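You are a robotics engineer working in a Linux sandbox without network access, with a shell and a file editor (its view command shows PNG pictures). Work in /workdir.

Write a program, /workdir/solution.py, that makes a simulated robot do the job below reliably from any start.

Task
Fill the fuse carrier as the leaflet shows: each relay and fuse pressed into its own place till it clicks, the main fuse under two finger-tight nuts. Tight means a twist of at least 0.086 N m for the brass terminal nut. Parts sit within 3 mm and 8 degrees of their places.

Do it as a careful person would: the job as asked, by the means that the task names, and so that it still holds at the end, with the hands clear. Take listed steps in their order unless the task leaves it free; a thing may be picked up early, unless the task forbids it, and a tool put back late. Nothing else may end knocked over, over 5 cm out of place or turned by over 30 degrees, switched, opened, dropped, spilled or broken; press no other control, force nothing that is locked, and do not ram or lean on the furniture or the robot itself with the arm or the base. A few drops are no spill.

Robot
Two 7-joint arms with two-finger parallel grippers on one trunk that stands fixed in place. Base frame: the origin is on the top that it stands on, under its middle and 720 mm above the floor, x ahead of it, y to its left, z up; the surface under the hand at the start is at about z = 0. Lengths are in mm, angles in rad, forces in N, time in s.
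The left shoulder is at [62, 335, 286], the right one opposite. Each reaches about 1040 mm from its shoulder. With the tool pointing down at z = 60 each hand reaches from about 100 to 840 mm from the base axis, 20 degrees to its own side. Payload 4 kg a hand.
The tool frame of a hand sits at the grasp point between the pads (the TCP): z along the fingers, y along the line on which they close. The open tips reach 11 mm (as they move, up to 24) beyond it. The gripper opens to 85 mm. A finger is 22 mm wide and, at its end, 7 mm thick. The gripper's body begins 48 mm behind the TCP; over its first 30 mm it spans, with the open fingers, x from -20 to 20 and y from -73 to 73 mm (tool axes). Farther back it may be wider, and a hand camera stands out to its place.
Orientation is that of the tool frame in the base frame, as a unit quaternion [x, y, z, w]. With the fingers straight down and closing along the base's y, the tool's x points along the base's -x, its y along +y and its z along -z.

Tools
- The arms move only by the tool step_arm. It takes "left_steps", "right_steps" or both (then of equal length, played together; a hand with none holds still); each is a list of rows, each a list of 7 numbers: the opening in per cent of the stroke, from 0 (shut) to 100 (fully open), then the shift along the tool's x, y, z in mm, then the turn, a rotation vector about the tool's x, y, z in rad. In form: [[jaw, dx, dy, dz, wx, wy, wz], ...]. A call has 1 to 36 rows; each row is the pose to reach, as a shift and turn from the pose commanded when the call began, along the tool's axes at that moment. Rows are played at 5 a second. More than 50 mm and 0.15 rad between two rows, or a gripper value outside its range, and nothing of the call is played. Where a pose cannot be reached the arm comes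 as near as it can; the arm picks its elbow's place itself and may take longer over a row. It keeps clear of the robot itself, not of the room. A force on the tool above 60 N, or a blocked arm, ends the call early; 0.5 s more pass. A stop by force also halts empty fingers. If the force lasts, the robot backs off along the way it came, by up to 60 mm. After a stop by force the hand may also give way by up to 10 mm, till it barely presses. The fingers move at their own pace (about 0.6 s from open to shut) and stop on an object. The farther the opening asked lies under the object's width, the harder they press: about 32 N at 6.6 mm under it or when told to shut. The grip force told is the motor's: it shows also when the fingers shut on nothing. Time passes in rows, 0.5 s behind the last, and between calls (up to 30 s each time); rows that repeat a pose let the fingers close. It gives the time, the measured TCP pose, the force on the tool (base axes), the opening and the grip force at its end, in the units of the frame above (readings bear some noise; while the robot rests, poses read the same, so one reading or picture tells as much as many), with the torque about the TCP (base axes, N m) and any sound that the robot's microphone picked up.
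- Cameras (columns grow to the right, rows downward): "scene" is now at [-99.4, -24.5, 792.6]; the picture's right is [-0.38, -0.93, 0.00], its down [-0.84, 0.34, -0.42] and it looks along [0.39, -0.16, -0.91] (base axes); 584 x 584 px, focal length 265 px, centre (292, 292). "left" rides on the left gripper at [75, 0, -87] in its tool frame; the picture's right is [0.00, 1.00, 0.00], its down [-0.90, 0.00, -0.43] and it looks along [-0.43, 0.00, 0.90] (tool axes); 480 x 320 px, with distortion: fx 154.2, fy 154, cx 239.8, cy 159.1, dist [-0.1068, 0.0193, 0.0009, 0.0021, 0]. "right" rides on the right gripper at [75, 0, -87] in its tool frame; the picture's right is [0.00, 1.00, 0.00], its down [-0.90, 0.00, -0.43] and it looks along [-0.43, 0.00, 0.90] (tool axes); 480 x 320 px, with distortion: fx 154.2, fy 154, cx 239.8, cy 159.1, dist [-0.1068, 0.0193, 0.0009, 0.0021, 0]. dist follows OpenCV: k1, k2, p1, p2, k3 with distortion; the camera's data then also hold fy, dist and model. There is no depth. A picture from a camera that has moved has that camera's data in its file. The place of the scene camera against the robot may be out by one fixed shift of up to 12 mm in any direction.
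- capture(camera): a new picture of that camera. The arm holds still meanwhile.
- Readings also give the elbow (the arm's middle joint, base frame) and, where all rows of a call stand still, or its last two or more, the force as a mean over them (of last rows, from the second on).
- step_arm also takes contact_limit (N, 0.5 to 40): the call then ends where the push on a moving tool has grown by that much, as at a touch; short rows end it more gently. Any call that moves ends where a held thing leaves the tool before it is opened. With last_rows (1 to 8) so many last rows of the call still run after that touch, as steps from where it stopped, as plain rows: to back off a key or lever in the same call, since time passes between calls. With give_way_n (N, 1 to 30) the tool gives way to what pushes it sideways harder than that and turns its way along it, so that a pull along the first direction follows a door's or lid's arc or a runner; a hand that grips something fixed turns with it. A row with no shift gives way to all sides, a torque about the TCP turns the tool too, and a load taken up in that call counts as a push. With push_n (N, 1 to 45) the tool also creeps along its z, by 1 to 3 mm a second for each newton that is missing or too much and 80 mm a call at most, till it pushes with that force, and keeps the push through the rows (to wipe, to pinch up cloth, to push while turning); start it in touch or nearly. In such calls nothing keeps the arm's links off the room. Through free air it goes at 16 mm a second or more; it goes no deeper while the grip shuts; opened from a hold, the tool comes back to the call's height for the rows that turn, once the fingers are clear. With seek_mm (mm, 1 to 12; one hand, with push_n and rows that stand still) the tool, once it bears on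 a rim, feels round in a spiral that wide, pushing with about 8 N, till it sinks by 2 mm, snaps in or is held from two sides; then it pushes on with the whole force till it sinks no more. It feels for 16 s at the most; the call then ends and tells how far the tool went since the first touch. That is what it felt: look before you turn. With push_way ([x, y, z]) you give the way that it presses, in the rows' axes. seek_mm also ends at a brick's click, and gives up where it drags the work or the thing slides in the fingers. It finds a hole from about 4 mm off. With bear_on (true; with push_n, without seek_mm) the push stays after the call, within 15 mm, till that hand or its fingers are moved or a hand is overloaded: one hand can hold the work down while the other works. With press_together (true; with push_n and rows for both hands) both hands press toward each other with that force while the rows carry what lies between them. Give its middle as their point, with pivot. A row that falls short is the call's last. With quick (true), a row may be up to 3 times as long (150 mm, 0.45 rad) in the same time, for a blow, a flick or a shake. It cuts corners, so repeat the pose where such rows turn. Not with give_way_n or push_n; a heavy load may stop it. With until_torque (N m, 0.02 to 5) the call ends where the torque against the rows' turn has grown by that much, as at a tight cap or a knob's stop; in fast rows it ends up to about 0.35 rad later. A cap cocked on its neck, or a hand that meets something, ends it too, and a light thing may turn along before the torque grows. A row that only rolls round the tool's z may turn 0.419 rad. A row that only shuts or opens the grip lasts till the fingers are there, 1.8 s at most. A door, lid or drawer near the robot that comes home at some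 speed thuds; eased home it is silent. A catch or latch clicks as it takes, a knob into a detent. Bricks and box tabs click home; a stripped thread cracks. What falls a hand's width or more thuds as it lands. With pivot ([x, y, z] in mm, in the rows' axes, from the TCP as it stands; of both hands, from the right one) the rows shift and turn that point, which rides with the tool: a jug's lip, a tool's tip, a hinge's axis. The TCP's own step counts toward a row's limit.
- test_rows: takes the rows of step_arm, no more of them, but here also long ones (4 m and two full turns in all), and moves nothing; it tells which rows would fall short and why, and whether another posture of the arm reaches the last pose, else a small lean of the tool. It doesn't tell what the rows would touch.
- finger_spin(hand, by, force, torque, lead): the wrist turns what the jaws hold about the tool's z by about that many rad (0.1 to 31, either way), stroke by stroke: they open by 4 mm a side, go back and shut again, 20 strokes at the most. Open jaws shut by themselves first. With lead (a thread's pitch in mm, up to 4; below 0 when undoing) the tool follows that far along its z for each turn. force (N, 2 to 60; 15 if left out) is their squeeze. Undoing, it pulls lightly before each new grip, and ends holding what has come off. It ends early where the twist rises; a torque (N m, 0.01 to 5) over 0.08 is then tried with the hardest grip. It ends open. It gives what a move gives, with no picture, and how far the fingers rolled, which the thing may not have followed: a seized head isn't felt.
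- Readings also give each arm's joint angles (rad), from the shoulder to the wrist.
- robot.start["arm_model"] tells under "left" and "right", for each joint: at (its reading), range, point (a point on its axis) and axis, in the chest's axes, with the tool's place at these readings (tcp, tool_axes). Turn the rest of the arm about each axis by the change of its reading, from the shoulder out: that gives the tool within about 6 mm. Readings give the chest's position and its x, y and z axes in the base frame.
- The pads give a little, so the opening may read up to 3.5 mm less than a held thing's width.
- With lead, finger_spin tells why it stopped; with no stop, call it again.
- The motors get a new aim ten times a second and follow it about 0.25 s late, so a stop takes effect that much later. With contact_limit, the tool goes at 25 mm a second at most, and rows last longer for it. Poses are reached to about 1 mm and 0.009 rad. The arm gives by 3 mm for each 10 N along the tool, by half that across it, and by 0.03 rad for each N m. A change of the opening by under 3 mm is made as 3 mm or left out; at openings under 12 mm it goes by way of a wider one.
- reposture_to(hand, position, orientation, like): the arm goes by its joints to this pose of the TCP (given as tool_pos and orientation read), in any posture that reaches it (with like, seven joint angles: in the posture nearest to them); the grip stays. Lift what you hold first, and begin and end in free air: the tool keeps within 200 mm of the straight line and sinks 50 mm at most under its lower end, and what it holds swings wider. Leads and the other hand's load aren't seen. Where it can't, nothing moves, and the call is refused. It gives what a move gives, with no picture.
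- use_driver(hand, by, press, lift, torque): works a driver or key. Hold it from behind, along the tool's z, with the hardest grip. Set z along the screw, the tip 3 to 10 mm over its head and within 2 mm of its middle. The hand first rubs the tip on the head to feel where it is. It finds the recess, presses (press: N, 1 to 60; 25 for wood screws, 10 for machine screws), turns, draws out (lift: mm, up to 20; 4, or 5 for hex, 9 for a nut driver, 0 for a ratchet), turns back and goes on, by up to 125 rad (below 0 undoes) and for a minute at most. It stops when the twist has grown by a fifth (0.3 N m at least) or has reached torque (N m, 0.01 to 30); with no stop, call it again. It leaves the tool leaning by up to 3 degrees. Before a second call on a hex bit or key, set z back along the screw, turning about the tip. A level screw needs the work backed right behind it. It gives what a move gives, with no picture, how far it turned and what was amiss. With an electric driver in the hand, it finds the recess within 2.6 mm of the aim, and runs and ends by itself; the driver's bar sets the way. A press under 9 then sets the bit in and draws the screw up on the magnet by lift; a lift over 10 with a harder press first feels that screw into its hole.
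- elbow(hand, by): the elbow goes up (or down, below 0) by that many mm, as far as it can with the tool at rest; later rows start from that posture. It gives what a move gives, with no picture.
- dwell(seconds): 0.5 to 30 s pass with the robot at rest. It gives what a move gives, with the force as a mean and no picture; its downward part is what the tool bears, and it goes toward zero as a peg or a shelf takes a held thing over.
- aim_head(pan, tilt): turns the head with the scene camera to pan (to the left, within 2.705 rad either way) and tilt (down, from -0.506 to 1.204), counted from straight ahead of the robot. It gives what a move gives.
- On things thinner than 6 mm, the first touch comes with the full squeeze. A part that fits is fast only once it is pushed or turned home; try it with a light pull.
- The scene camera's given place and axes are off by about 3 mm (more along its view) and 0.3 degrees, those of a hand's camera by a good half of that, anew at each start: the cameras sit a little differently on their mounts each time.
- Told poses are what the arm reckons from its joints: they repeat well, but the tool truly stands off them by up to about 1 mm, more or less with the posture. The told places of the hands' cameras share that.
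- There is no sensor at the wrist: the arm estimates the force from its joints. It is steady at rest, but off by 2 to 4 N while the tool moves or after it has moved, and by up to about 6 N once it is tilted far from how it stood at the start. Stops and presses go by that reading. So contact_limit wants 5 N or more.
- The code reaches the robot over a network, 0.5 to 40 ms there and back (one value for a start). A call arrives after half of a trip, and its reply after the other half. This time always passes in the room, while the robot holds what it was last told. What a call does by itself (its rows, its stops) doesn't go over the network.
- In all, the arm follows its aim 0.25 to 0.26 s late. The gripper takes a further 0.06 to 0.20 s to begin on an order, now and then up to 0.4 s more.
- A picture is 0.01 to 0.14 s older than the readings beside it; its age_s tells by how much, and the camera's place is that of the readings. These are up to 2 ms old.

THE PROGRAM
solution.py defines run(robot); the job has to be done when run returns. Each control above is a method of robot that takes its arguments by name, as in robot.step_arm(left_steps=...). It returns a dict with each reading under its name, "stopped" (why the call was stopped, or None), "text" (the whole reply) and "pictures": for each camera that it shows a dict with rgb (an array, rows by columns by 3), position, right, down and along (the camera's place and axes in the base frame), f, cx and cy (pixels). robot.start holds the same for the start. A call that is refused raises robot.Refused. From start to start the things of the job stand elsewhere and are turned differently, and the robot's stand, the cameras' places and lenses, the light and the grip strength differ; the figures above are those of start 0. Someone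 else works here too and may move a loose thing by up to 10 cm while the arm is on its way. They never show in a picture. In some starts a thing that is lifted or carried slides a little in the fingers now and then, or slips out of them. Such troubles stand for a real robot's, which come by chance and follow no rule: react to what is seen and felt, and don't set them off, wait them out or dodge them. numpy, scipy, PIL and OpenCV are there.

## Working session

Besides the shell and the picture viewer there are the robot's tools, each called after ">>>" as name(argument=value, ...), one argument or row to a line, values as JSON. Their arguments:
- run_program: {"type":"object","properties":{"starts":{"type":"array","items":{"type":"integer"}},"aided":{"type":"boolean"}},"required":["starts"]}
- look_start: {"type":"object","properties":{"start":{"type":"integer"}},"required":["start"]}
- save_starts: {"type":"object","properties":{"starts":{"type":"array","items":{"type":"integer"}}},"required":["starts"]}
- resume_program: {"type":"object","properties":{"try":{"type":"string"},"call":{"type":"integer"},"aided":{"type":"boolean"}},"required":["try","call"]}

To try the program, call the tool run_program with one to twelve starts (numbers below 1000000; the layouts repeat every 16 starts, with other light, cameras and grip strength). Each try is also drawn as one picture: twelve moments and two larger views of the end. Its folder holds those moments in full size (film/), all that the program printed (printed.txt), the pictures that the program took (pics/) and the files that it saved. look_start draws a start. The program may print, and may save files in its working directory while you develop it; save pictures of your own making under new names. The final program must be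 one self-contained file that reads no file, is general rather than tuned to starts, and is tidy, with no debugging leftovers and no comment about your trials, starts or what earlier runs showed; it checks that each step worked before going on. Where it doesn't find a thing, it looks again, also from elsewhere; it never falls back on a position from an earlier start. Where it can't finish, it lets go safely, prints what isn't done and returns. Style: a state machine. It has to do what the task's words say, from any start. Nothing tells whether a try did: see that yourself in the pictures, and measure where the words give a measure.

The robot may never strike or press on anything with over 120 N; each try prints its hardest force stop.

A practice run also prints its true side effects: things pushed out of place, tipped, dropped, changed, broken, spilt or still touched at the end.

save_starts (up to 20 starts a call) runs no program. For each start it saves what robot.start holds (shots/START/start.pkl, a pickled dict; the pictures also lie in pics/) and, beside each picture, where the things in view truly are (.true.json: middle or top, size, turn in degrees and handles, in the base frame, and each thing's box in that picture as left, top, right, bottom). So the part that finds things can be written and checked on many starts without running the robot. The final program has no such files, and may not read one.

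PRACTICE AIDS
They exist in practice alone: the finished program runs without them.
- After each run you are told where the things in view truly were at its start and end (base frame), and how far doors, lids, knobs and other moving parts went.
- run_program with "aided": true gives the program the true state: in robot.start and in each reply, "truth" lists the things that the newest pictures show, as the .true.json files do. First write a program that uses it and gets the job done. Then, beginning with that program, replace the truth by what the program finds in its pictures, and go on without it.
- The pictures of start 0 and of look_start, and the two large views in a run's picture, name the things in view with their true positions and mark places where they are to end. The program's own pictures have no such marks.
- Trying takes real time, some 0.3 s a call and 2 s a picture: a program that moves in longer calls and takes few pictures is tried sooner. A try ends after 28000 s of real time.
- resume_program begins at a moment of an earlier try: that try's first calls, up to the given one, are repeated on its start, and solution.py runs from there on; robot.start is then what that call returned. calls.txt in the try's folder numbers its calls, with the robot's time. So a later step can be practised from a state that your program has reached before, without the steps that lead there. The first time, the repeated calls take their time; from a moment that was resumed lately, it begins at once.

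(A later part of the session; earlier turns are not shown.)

```bash
cd /workdir; cat dev/patch.py dev/rec.py dev/x.py dev/v5.py dev/v6.py dev/v1.py dev/mkset.py dev/lg.sh; cat src/30_view.py
```

```text
# ================================================================ development logging
import pickle, time, traceback
np.set_printoptions(precision=1, suppress=True, linewidth=220)
LOG = open('log.txt', 'w', buffering=1); DUMP = open('looks.pkl', 'wb')
class G: job = None; truth = []; n = 0; state = ''; calls = 0
def clock(): return G.job.rig.readings.get('clock', 0) if G.job else 0
def log(*a): print('%6.1f' % clock(), *a, file=LOG)
def plain_thing(t): return (t.kind.name, t.colour, t.frame.copy(), t.merit, t.blur, t.examined)
def nearest_truth(p):
    if not G.truth: return None
    return min(G.truth, key=lambda t: np.linalg.norm(np.array(t['centre']) - p))
def versus(thing):
    t = nearest_truth(thing.middle); f = thing.frame
    s = '%s m%.2f at %s z%s' % (thing.name, thing.merit, thing.middle, f[:3, 2].round(2).tolist())
    if t:
        e = thing.middle - t['centre']; ok = t['name'].startswith(thing.name) or thing.kind is MAIN and 'main' in t['name'] or thing.kind is NUT and 'nut' in t['name']
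        s += ' | %s err %s yaw %s tilt %s%s' % ('' if ok else t['name'], e, t['yaw'], t['tilt'], '' if ok and np.linalg.norm(e) < 5 else ' WRONG')
    return s
_call = Rig.call
def call(self, name, **kw):
    G.calls += 1
    try: _call(self, name, **kw)
    except Trouble as e: log('   refused', name, e); raise
    hand = kw.get('hand') or ('left' if 'left_steps' in kw else 'right'); r = self.readings
    extra = [x for x in r['text'].split('\n') if not x.startswith(('clock', 'left_', 'right_', 'chest', 'head', 'right joints', 'left joints'))]
    opts = {k: v for k, v in kw.items() if k in ('contact_limit', 'push_n', 'seek_mm', 'by', 'lead', 'torque')}
    log('    #%d' % G.calls, name[:6], hand[0], len(kw.get(hand + '_steps', ())), opts or '', np.array(r[hand + '_tool_pos']), 'gap', r[hand + '_finger_gap'],
        'F', np.array(r[hand + '_wrist_force']), 'j7 %.2f' % r[hand + '_joint angles'][6], *extra)
Rig.call = call
def picture(self):
    G.calls += 1
    r = self.rig.robot.capture(camera=self.hand); G.truth = r.get('truth') or []; p = r['pictures'][self.hand]; room = self.rig.room
    rec = dict(n=G.n, call=G.calls, hand=self.hand, state=G.state, step=G.job.step, truth=G.truth, picture={**p, 'rgb': cv2.imencode('.png', p['rgb'])[1]},
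               readings={k: v for k, v in self.rig.readings.items() if k not in ('pictures', 'truth')},
               arms=[(a.mount_error, a.top_colour, a.load and plain_thing(a.load), a.grip) for a in self.rig.arms],
               room=(room.bench, room.carrier, room.leaflet, room.rack, [plain_thing(t) for t in room.loose], list(room.fitted)),
               thing=G.job.thing and plain_thing(G.job.thing))
    pickle.dump(rec, DUMP); DUMP.flush(); log('    #%d' % G.calls, 'look', G.n, self.hand); G.n += 1
    return p
Arm.picture = picture
_stock = take_stock
def take_stock(view, room):
    before = list(room.loose); _stock(view, room)
    for t in before:
        if t not in room.loose: log('  - gone', t.name, t.middle)
    for t in room.loose:
        if t not in before: log('  + new', versus(t))
_examine = examine
def examine(views, thing, room):
    t = _examine(views, thing, room); log('  examine', thing.name, thing.middle, '->', t and versus(t)); return t
_mg = Job.measure_grip
def measure_grip(self, views):
    arm = self.holder; g0 = arm.grip.copy(); _mg(self, views); d = arm.grip[:3, 3] - g0[:3, 3]
    log('  grip moved', d, 'turned', np.degrees(turn_of(arm.grip[:3, :3] @ g0[:3, :3].T)), versus(self.thing), 'x%s' % self.thing.frame[:3, 0].round(2).tolist())
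Job.measure_grip = measure_grip
_fit = fit_carrier
def fit_carrier(views, sightings, carrier, a, b):
    c, m = _fit(views, sightings, carrier, a, b); t = [t for t in G.truth if 'carrier' in t['name']]
    log('  carrier', [len(p) for p, _ in sightings], c[:3, 3], 'yaw %.2f' % np.degrees(turn_of(c[:3, :3])[2]), 'mount', m[:3, 3], np.degrees(turn_of(m[:3, :3])), t and (t[0]['centre'], t[0]['yaw']))
    return c, m
def wrap_state(name):
    f = getattr(Job, name)
    def g(self):
        G.state = name; h = self.holder
        log('STATE', name, self.title(self.step) if name in ('find', 'done', 'give_up') else '', 'step', self.step, h.hand if h else '', 'cpu %.0f' % time.process_time())
        if name == 'line_up' or name == 'carry': log('  grasp w %.1f' % self.grasp.width, 'tip', apply(inverse(h.grip), Z * tip_reach(self.grasp.width)), 'z', inverse(h.grip)[:3, 2].round(2).tolist(), 'y', inverse(h.grip)[:3, 1].round(2).tolist(), self.grasp.rough)
        if clock() > TIME_LIMIT and name not in ('report', 'finish'): return self.report
        try: return f(self)
        except Trouble as e: log('TROUBLE', e); raise
    setattr(Job, name, g)
for _n in STATES.split(): wrap_state(_n)
def run(robot):
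    G.job = Job(robot)
    if ONLY: G.job.to_do = list(ONLY)
    try: G.job.run()
    except Exception: log(traceback.format_exc()); print(traceback.format_exc()[-600:])
    log('END cpu %.0f' % time.process_time())
# rebuilds recorded looks
exec(open('/workdir/dev/ld.py').read())
KINDS={k.name:k for k in (MAIN,NUT,RELAY,CARTRIDGE,BLADE)}
def looks(run):
    f=open(glob.glob('/workdir/runs/%s*/looks.pkl'%run)[0],'rb'); out=[]
    while True:
        try: out.append(pickle.load(f))
        except EOFError: return out
def thing_of(p):
    if not p: return None
    t=Thing(KINDS[p[0]],p[1],p[2].copy(),p[3]); t.blur,t.examined=p[4:6]; return t
def pic_of(rec): return {**rec['picture'],'rgb':cv2.imdecode(rec['picture']['rgb'],-1)}
def rig_at(rec,mounts=None):
    rig=Rig(FR(rec['readings'])); room=rig.room
    room.bench,room.carrier,room.leaflet,room.rack,loose,fitted=rec['room']
    room.loose=[thing_of(p) for p in loose]; room.fitted={s:Thing(*LEAFLET[s][:2],room.place(s)) for s in fitted}
    for i,(a,(m,tc,load,grip)) in enumerate(zip(rig.arms,rec['arms'])): a.mount_error,a.top_colour,a.load,a.grip=m if mounts is None else mounts[i],tc,thing_of(load),grip
    return rig
def view_of(rec,mounts=None):
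    rig=rig_at(rec,mounts); return rig,rig.view(pic_of(rec),rig.arms[HANDS.index(rec['hand'])])
def near_truth(rec,p): return min(rec['truth'],key=lambda t:np.linalg.norm(np.array(t['centre'])-p)) if rec['truth'] else None
def recalibrated(L):
    mounts=[]; fits=[]
    for k in (0,3):
        views=[view_of(r,[np.eye(4)]*2)[1] for r in L[k:k+3]]; c=L[k]['room'][1]
        s=[openings_in(v,c,30) for v in views]
        c,m=fit_carrier(views,s,c,(20,20,0.7,0.002,0.002,0.1),(2,2,3,0.005,0.005,0.005)); mounts.append(m); fits.append((c,views,s))
    return mounts,fits
# builds an experiment: x.py RUN LOOK script  -> the room as at that look, then the script's function trial(job)
import sys,subprocess
subprocess.run(['python3','/workdir/dev/build.py','dev'],stdout=subprocess.DEVNULL)
run,n,script=sys.argv[1:4]
s=open('/workdir/solution.py').read()+'''
import glob
KINDS={k.name:k for k in (MAIN,NUT,RELAY,CARTRIDGE,BLADE)}
def thing_of(p):
    if not p: return None
    t=Thing(KINDS[p[0]],p[1],p[2].copy(),p[3]); t.blur,t.examined=p[4:6]; return t
def run(robot):
    f=open(glob.glob('/workdir/runs/%s*/looks.pkl')[0],'rb')
    for _ in range(%s+1): rec=pickle.load(f)
    robot.start={**rec['readings'],**robot.start}
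    job=G.job=Job(robot); room=job.room
    room.bench,room.carrier,room.leaflet,room.rack,loose,fitted=rec['room']
    room.loose=[thing_of(p) for p in loose]; room.fitted={s:Thing(*LEAFLET[s][:2],room.place(s)) for s in fitted}
    for a,(m,tc,load,grip) in zip(job.arms,rec['arms']): a.mount_error,a.top_colour=m,tc; a.opening=0 if a.reading('grasp_force')>10 else a.gap
    job.search=Search(room)
    try: trial(job,rec)
    except Exception: log(traceback.format_exc()); print(traceback.format_exc()[-600:])
'''%(run,n)+open(script).read()
open('/workdir/solution.py','w').write(s); compile(s,'s','exec')
exec(open('/workdir/dev/rec.py').read())
pairs,held=pickle.load(open('/workdir/tmp/set.pkl','rb'))
E=[];t0=time.time()
for a,b in pairs:
    rig,v0=view_of(a,a['mounts']); v1=view_of(b,a['mounts'])[1]; th=thing_of(a['thing'])
    th=min(rig.room.loose,key=lambda x:np.linalg.norm(x.middle-th.middle)); f=examine([v0,v1],th,rig.room); t=near_truth(a,th.middle)
    if not f: print(a['run'],a['n'],'none',th.name,th.middle,t['name'],t['centre']); continue
    e=f.middle-t['centre']; tilt=np.degrees(np.arccos(f.frame[2,2])); E.append(e)
    if np.abs(e).max()>1.6 or true_kind(t['name'])!=f.sort or abs(tilt-t['tilt'])>7: print(a['run'],a['n'],f.name,'m%.2f'%f.merit,t['name'],t['centre'],e,'tilt %.0f'%tilt,t['tilt'])
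E=np.array(E); print(len(E),'median abs',np.median(np.abs(E),axis=0).round(2).tolist(),'%.2f s each'%((time.time()-t0)/len(pairs)))
exec(open('/workdir/dev/rec.py').read())
import sys
pairs,held=pickle.load(open('/workdir/tmp/set.pkl','rb')); ims=[]
for a,b in pairs:
    if '%s:%d'%(a['run'][:3]+'/'+a['run'][9:],a['n']) in sys.argv[1:]:
        rig,v0=view_of(a,a['mounts']); v1=view_of(b,a['mounts'])[1]; th=thing_of(a['thing'])
        th=min(rig.room.loose,key=lambda x:np.linalg.norm(x.middle-th.middle)); f=examine([v0,v1],th,rig.room) or th
        for v in (v0,v1):
            c=v.project(f.middle).round().astype(int)-24; raw=patch(v.rgb,c,np.array((48,48)))
            ims.append(crop(v,f.kind,f.frame,'%s %d %s'%(a['run'][9:],a['n'],f.name),n=48,k=5))
        c=v0.project(f.middle).round().astype(int)-24
        ims.append(cv2.resize(np.dstack([patch(v0.tints.own(f.colour),c,np.array((48,48)))*255]*2+[patch(v0.tints.bare,c,np.array((48,48)))*90]),None,fx=5,fy=5,interpolation=0).astype(np.uint8))
        print([(t.name,t.middle) for t in rig.room.loose if np.linalg.norm(t.middle-f.middle)<40])
save('a',grid(ims,6))
exec(open('/workdir/dev/rec.py').read())
ims=[]
for run,ns in (('011_start1',(8,11)),('011_start2',(8,13,16,56,57,58,59)),('011_start3',(8,)),('011_start4',(8,))):
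    L=looks(run)
    for n in ns:
        rig,v=view_of(L[n]); h=[a for a in rig.arms if a.load]
        if not h: continue
        t=h[0].load; im=crop(v,t.kind,t.frame,'%s %d'%(run[-1],n),n=90,k=4); ims.append(im)
L=looks('011_start2')
for r in L[60:]:
    if r['state'] in('hand_over','line_up') and len(ims)<16:
        rig,v=view_of(r); h=[a for a in rig.arms if a.load]; t=h[0].load; ims.append(crop(v,t.kind,t.frame,'2 %d'%r['n'],n=90,k=4))
save('a',grid(ims,4))
# collects inspect pairs and held looks of some runs, with fresh calibration
exec(open('/workdir/dev/rec.py').read())
import sys
pairs,held=[],[]
for run in sorted(sum((glob.glob('/workdir/runs/%s_start*'%r) for r in sys.argv[1:]),[])):
    name=run.split('/')[-1]; f=open(run+'/looks.pkl','rb'); L=[]
    while True:
        try: L.append(pickle.load(f))
        except EOFError: break
    if not L or not L[-1]['truth'] and not L[-2]['truth']: continue
    mounts,_=recalibrated(L); i=6
    for r in L: r['mounts']=mounts; r['run']=name
    while i<len(L):
        r=L[i]; two=i+1<len(L) and L[i+1]['state']==r['state']
        if r['state']=='inspect' and two: pairs.append((r,L[i+1])); i+=1
        elif r['state']=='hand_over' and two: held.append((r,L[i+1])); i+=1
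        elif any(a[2] for a in r['arms']): held.append((r,))
        i+=1
pickle.dump((pairs,held),open('/workdir/tmp/set.pkl','wb')); print(len(pairs),len(held))
#!/bin/bash
# usage: lg.sh run from to  (sim seconds)
awk -v a=$2 -v b=$3 '$1+0>=a && $1+0<=b' /workdir/runs/$1*/log.txt | grep -v "${4:-XXXX}" | sed -E "s/stopped( in row [0-9]+)? \((left|right) hand\):/STOP/; s/the force on the tool changed.*/touch/; s/; the commanded.*//; s/the (left|right) tool went since the first touch/went/; s/[{}']//g; s/ +/ /g; s/\[ /[/g; s/contact_limit: /cl/; s/step_a/s/; s/repost/R/" | cut -c1-${W:-200}
# ---------------------------------------------------------------- pictures

class View:
    """One picture with the place of its camera."""

    def __init__(self, picture, mount_error=np.eye(4)):
        axes = np.array([picture["right"], picture["down"], picture["along"]], float).T
        self.told = pose(picture["position"], Rotation.from_matrix(axes).as_matrix())
        self.camera = self.told @ mount_error
        self.rgb = picture["rgb"].astype(np.float32)
        self.focal = np.array([picture["f"], picture.get("fy", picture["f"])], float)
        self.centre = np.array([picture["cx"], picture["cy"]], float)
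        self.distortion = np.array(picture.get("dist", np.zeros(5)), float)
        self.free = np.ones(self.rgb.shape[:2], np.uint8)     # not hidden by the robot
        self.bare = self.free.copy()                          # nothing but the bench's top is expected
        self.wood = np.zeros_like(self.free)                  # the rack is expected
        self.tints = None

    @property
    def eye(self):
        return self.camera[:3, 3]

    def project(self, points, camera=None):
        camera = self.camera if camera is None else camera
        local = (np.asarray(points, float) - camera[:3, 3]) @ camera[:3, :3]
        depth = np.maximum(local[..., 2], 1e-3)
        x, y = np.clip(local[..., 0] / depth, -4, 4), np.clip(local[..., 1] / depth, -4, 4)
        k1, k2, p1, p2, k3 = self.distortion
        r2 = x * x + y * y
        gain = 1 + r2 * (k1 + r2 * (k2 + r2 * k3))
        return self.centre + self.focal * np.stack([x * gain + 2 * p1 * x * y + p2 * (r2 + 2 * x * x),
                                                    y * gain + p1 * (r2 + 2 * y * y) + 2 * p2 * x * y], axis=-1)

    def hit(self, pixels, height):
        """Where the rays of pixels meet a level plane."""
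        lens = np.array([[self.focal[0], 0, self.centre[0]], [0, self.focal[1], self.centre[1]], [0, 0, 1]])
        pixels = np.asarray(pixels, float)
        flat = cv2.undistortPointsIter(pixels.reshape(-1, 1, 2), lens, self.distortion, None, None, (3, 30, 1e-6))
        rays = np.c_[flat[:, 0], np.ones(len(flat))] @ self.camera[:3, :3].T
        points = self.eye + rays * ((height - self.eye[2]) / np.minimum(rays[:, 2:], -1e-3))
        return points.reshape(pixels.shape[:-1] + (3,))

    def scale(self, point):
        """Millimetres to a pixel at a point."""
        return np.linalg.norm(point - self.eye, axis=-1) / self.focal[0]

    def slant(self, point):
        """The angle from straight down at which a point is seen."""
        return np.arccos((self.eye[2] - point[..., 2]) / np.linalg.norm(self.eye - point, axis=-1))

    def sample(self, image, points, smooth=cv2.INTER_LINEAR):
        """An image's values at a two-dimensional array of points in space."""
        pixels = self.project(points).astype(np.float32)
        return cv2.remap(image, pixels[..., 0], pixels[..., 1], smooth)

    def shows(self, points, mask=None):
        """Which points lie in the picture and aren't hidden."""
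        points = np.asarray(points, float)
        pixels = self.project(points).round().astype(int)
        inside = ((pixels >= 0) & (pixels < self.free.shape[::-1])).all(axis=-1)
        inside &= (points - self.eye) @ self.camera[:3, 2] > 8
        pixels[~inside] = 0
        return inside & ((self.free if mask is None else mask)[pixels[..., 1], pixels[..., 0]] > 0)

    def cover(self, solids, margin):
        """The mask of the pixels that some solids take up."""
        mask = np.zeros_like(self.free)
        for solid in solids:
            corners = solid.corners(margin)
            low, high = np.split(corners, 2)
            cuts = np.linspace(0, 1, math.ceil(solid.half[2] / 25) + 2)[:, None, None]
            rings = low + cuts * (high - low)
            rings = rings[:, :, None] + np.arange(6)[:, None] / 6 * (np.roll(rings, 1, axis=1) - rings)[:, :, None]
            rings = rings.reshape(len(cuts), -1, 3)
            ahead = (rings - self.eye) @ self.camera[:3, 2] > 8
            pixels = np.clip(self.project(rings), -3000, 3000).round().astype(np.int32)
            for i in range(len(cuts) - 1):
                outline = pixels[i:i + 2][ahead[i:i + 2]]
                if len(outline) > 2:
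                    cv2.fillConvexPoly(mask, cv2.convexHull(outline), 1)
        return mask

    def expect(self, room, behind):
        """Notes where the bare top should show; behind are further solids that hide it, but no part."""
        height, width = self.free.shape
        pixels = np.stack(np.meshgrid(np.arange(2, width, 4), np.arange(2, height, 4)), axis=-1)
        on_top = room.on_bench(self.hit(pixels, 0), 8).astype(np.uint8)
        self.bare = cv2.resize(on_top, (width, height), interpolation=cv2.INTER_NEAREST)
        self.bare &= self.free & (1 - self.cover(room.furniture() + room.fitted_solids() + behind, 2.5))
        if room.rack is not None:
            self.wood = self.cover(placed([RACK], room.rack), 4)


def level_grid(frame, xs, ys):
    """Points of a frame's xy plane; rows go with x, columns with y."""
    x, y = np.meshgrid(xs, ys, indexing="ij")
    return apply(frame, np.stack([x, y, np.zeros_like(x)], axis=-1))


def soft_box(offsets, half, blur):
    return 0.5 * (np.tanh((offsets + half) / blur) - np.tanh((offsets - half) / blur))


def ramp(values, low, high):
    return np.clip((values - low) / (high - low), 0, 1)


def greenness(rgb):
    return (rgb[..., 1] - np.maximum(rgb[..., 0], rgb[..., 2])) / (rgb[..., 1] + 8)


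def climb(score, start, steps, rounds):
    """Pattern search for the greatest score; the steps are halved once in each round."""
    best, steps = np.array(start, float), np.array(steps, float)
    top = score(best)
    for _ in range(rounds):
        for _ in range(12):
            before = top
            for step in np.diag(steps):
                for trial in (best + step, best - step):
                    value = score(trial)
                    if value > top:
                        best, top = trial, value
                        break
            if top == before:
                break
        steps /= 2
    return best, top
```

```bash
cd /workdir; grep -h "refused" runs/011*/log.txt | grep -v TROUBLE | sed -E 's/^ *[0-9.]+ +//' | cut -c1-420 | sort | uniq -c | sort -rn | head -8; grep -h TROUBLE runs/011*/log.txt | sed -E 's/^ *[0-9.]+ +//' | cut -c1-100 | sort | uniq -c | sort -rn | head -20; cat dev/e1.py; W=230 dev/lg.sh 014 0 9999 | tail -40
```

```text
     43 refused reposture_to reposture_to was refused: it found no way there; nothing moved
     43 TROUBLE reposture_to was refused: it found no way there; nothing moved
     10 TROUBLE the fingers shut at 0 mm, not at 17
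      4 TROUBLE it stays 2 mm over its seat
      3 TROUBLE the fingers shut at 11 mm, not at 17
      2 TROUBLE the nut touches 20 mm over its seat
      2 TROUBLE the fingers shut at 28 mm, not at 70
      2 TROUBLE the fingers don't feel the main fuse
      2 TROUBLE it stays 3 mm over its seat
      1 TROUBLE the right arm didn't get there: stopped (right hand): the held thing left the tool; the comm
      1 TROUBLE the right arm didn't get there: another posture
      1 TROUBLE the red main fuse has left the fingers
      1 TROUBLE the nut touches 19 mm over its seat
      1 TROUBLE the nut isn't down
      1 TROUBLE the left hand ended 3 mm from its aim: None
      1 TROUBLE the brass nut has left the fingers
      1 TROUBLE it stays 7 mm over its seat
      1 TROUBLE it stays 6 mm over its seat
      1 TROUBLE it stays 5 mm over its seat
      1 TROUBLE it stays 4 mm over its seat
def trial(job,rec):
    a=job.arms[1]; robot=job.rig.robot; home,q0=a.tool,a.joints
    def go(T,q,h='right'):
        try: job.rig.readings.update(robot.reposture_to(hand=h,position=T[:3,3].tolist(),orientation=Rotation.from_matrix(T[:3,:3]).as_quat().tolist(),like=q.tolist())); return True
        except robot.Refused: return False
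    def fk(q,arm=a): _,_,p,r=arm.chain.forward(q); return pose(p[0],r[0])
    qs=np.array([[0.98,0.42,-0.05,1.87,0.03,0.86,-1.05],[1.4,0.45,0.52,1.88,-0.28,0.89,-0.74],[0.42,0.59,-0.89,1.85,-2.59,-0.97,-1.55],[0.7,0.46,-0.44,1.86,-2.89,-0.88,-1.26]])
    ok=np.array([0.7,0.46,-0.44,1.86,0.25,0.88,-1.26])
    def info(q):
        path=joint_path(a.joints,q); O=Bulk(a.other.solids())
        return 'other path %.0f goal %.0f own %.0f'%(a.clearance(path,O,LINKS).min(),a.clearance(q[None],O,LINKS)[0],a.own_room(a.balls(path)).min()),'true %.0f %.0f'%tuple((O.distance(a.balls(x))-BALL_RADII).min() for x in (path,q[None]))
    print(info(ok),go(fk(ok),ok))
    for q in qs[:2]: print('in place',info(q),go(fk(q),q))
    print('back',go(home,q0))
    l=a.other; q=l.joints.copy(); q[0]-=0.9; print('left away',go(fk(q,l),q,'left'),l.tool[:3,3])
    for q in qs:
        i=info(q); r=go(fk(q),q); print(i,r)
        if r: go(home,q0)
    a.move(opening=50)
    for q in qs:
        i=info(q); r=go(fk(q),q); print('no load',r)
        if r: go(home,q0)
 458.8 #1 s r 2 [442. 29.2 113.9] gap 50.2 F [0. 0.5 1.7] j7 -2.15
```

```bash
cd /workdir; grep -h -A1 "finger r\|finger l" runs/011_start2/log.txt | sed -E "s/[{}']//g; s/ +/ /g" | cut -c1-260 | head -30; grep -h "fingers rolled" runs/00[2-9]*/printed.txt runs/00[2-9]*/calls.txt 2>/dev/null | cut -c1-300 | head -10
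```

```text
 200.8 #96 finger l 0 by: 2.4, lead: 1.25, torque: 0.16 [ 249.1 -180.5 92.6] gap 0.0 F [ 3.2 1.4 -1.3] j7 -2.43 fingers rolled: 0.0 strokes: 0 stopped: the grip shut on nothing
 201.7 #97 step_a l 2 [ 248. -181. 91.9] gap 24.0 F [ 2.3 0.8 -0.1] j7 -2.44
spin l [ 247.7 -280.9   86.7] e [ 0.2  1.4 -2.4] 1063mr F [ 0.2 -0.6 -0.5] gap 23.6 0.2 fingers rolled: 16.755 strokes: 6
spin l [ 247.9 -281.    83.3] e [ 0.4  1.3 -5.8] 1236mr F [-0.5 -0.5  1.4] gap 22.8 0.0 fingers rolled: 15.882 strokes: 6
spin l [ 247.4 -280.9   81.9] e [-0.1  1.4 -7.2] 41mr F [-1.5  0.8  0. ] gap 22.8 0.1 fingers rolled: 5.62 strokes: 4 stopped: the twist at the wrist rose to the torque asked for
spin l [ 247.8 -280.9   81.9] e [ 0.3  1.4 -7.2] 35mr F [ 0.2 -0.3  0.6] gap 21.6 0.0 fingers rolled: 0.0 strokes: 2 stopped: the twist at the wrist rose to the torque asked for
spin l [ 248.2 -280.9   82.1] e [ 0.7  1.4 -7. ] 38mr F [-0.8  0.8  0.4] gap 21.6 0.0 fingers rolled: 0.0 strokes: 2 stopped: the twist at the wrist rose to the torque asked for
```

```bash
cd /workdir; grep -l "strokes: 2" runs/011*/log.txt; f=$(grep -l "strokes: 2" runs/011*/log.txt | head -1); n=$(grep -n "strokes: 2" $f | head -1 | cut -d: -f1); sed -n "$((n-6)),$((n+12))p" $f | sed -E "s/[{}']//g; s/ +/ /g" | cut -c1-220; grep -c "fingers rolled" $f; ls runs/011_start3; sed -n 1,5p runs/011_start3/calls.txt | cut -c1-200
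```

```text
runs/011_start1/log.txt
runs/011_start3/log.txt
 385.2 #157 look 20 left
 385.2 grip moved [0.2 0. 0.4] turned [ 0. -0. -0.] brass nut m0.93 at [197.9 -31.6 147. ] z[0.0, 0.0, 1.0] | err [-0.1 -1.6 3. ] yaw 120.0 tilt 8 x[0.01, -1.0, 0.0]
 385.2 carrier [4] [222.5 76.4 42. ] yaw 0.02 mount [0. 0. 0.] [0. 0. 0.] []
 386.6 #158 step_a l 4 [196.9 -30.3 96.7] gap 12.8 F [-0.1 -0.8 1.4] j7 -0.45
 386.6 STATE run_down step 1 left cpu 15
 388.3 #159 step_a l 13 contact_limit: 6 [197.5 -31.5 89.8] gap 12.8 F [ 1.9 -2.6 1.8] j7 -0.47 stopped in row 6 (left hand): the force on the tool changed by as much as was asked; the commanded pose now lies on the rows
 396.3 #160 finger l 0 by: 2.4, lead: 1.25, torque: 0.16 [197.8 -28.8 89. ] gap 20.0 F [-2. -1.5 -0.3] j7 1.77 fingers rolled: 2.409 strokes: 2
 400.8 #161 step_a l 20 [197. -31.9 89.4] gap 23.2 F [-1. 0.9 0.7] j7 -0.19
 409.3 #162 finger l 0 by: 2.4, lead: 1.25, torque: 0.16 [197.1 -30.3 89. ] gap 22.0 F [ 1. -1.1 1. ] j7 1.86 fingers rolled: 2.409 strokes: 2
 413.8 #163 step_a l 20 [196.9 -30.8 88.8] gap 22.0 F [ 0.3 -0.8 -1. ] j7 -0.06
 422.3 #164 finger l 0 by: 2.4, lead: 1.25, torque: 0.16 [197.6 -31.2 88.4] gap 22.0 F [ 0.5 -0.8 -1.1] j7 1.89 fingers rolled: 2.409 strokes: 2
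 426.9 #165 step_a l 20 [197.2 -31.4 88.5] gap 22.0 F [1.4 0.6 0.1] j7 0.01
 435.3 #166 finger l 0 by: 2.4, lead: 1.25, torque: 0.16 [197.6 -31.1 88. ] gap 22.0 F [-0.7 -0.5 -0.5] j7 1.92 fingers rolled: 2.409 strokes: 2
 439.8 #167 step_a l 20 [197.8 -30.8 87.8] gap 22.0 F [-0.2 0.9 -2.2] j7 0.03
 448.0 #168 finger l 0 by: 2.4, lead: 1.25, torque: 0.16 [197.7 -31.1 87.9] gap 22.0 F [-0.4 0.4 -1.1] j7 1.92 fingers rolled: 2.409 strokes: 2
 452.5 #169 step_a l 20 [197.1 -31.2 87.3] gap 22.0 F [ 0.1 0.7 -1.3] j7 0.03
 460.9 #170 finger l 0 by: 2.4, lead: 1.25, torque: 0.16 [197.6 -31.1 86.7] gap 22.0 F [-0.7 0.5 -0.8] j7 1.92 fingers rolled: 2.409 strokes: 2
 465.5 #171 step_a l 20 [197.6 -31.2 86.7] gap 22.0 F [0.3 0.1 0.3] j7 0.04
 474.0 #172 finger l 0 by: 2.4, lead: 1.25, torque: 0.16 [197.7 -31. 86.2] gap 22.0 F [-1.2 -1.5 1.5] j7 1.93 fingers rolled: 2.409 strokes: 2
20
calls.txt
film
film.png
log.txt
looks.pkl
pics
printed.txt
solution.py
1 3.2 s reposture_to
2 4.3 s step_arm
3 4.3 s capture
4 5.8 s reposture_to
5 12.6 s reposture_to
```

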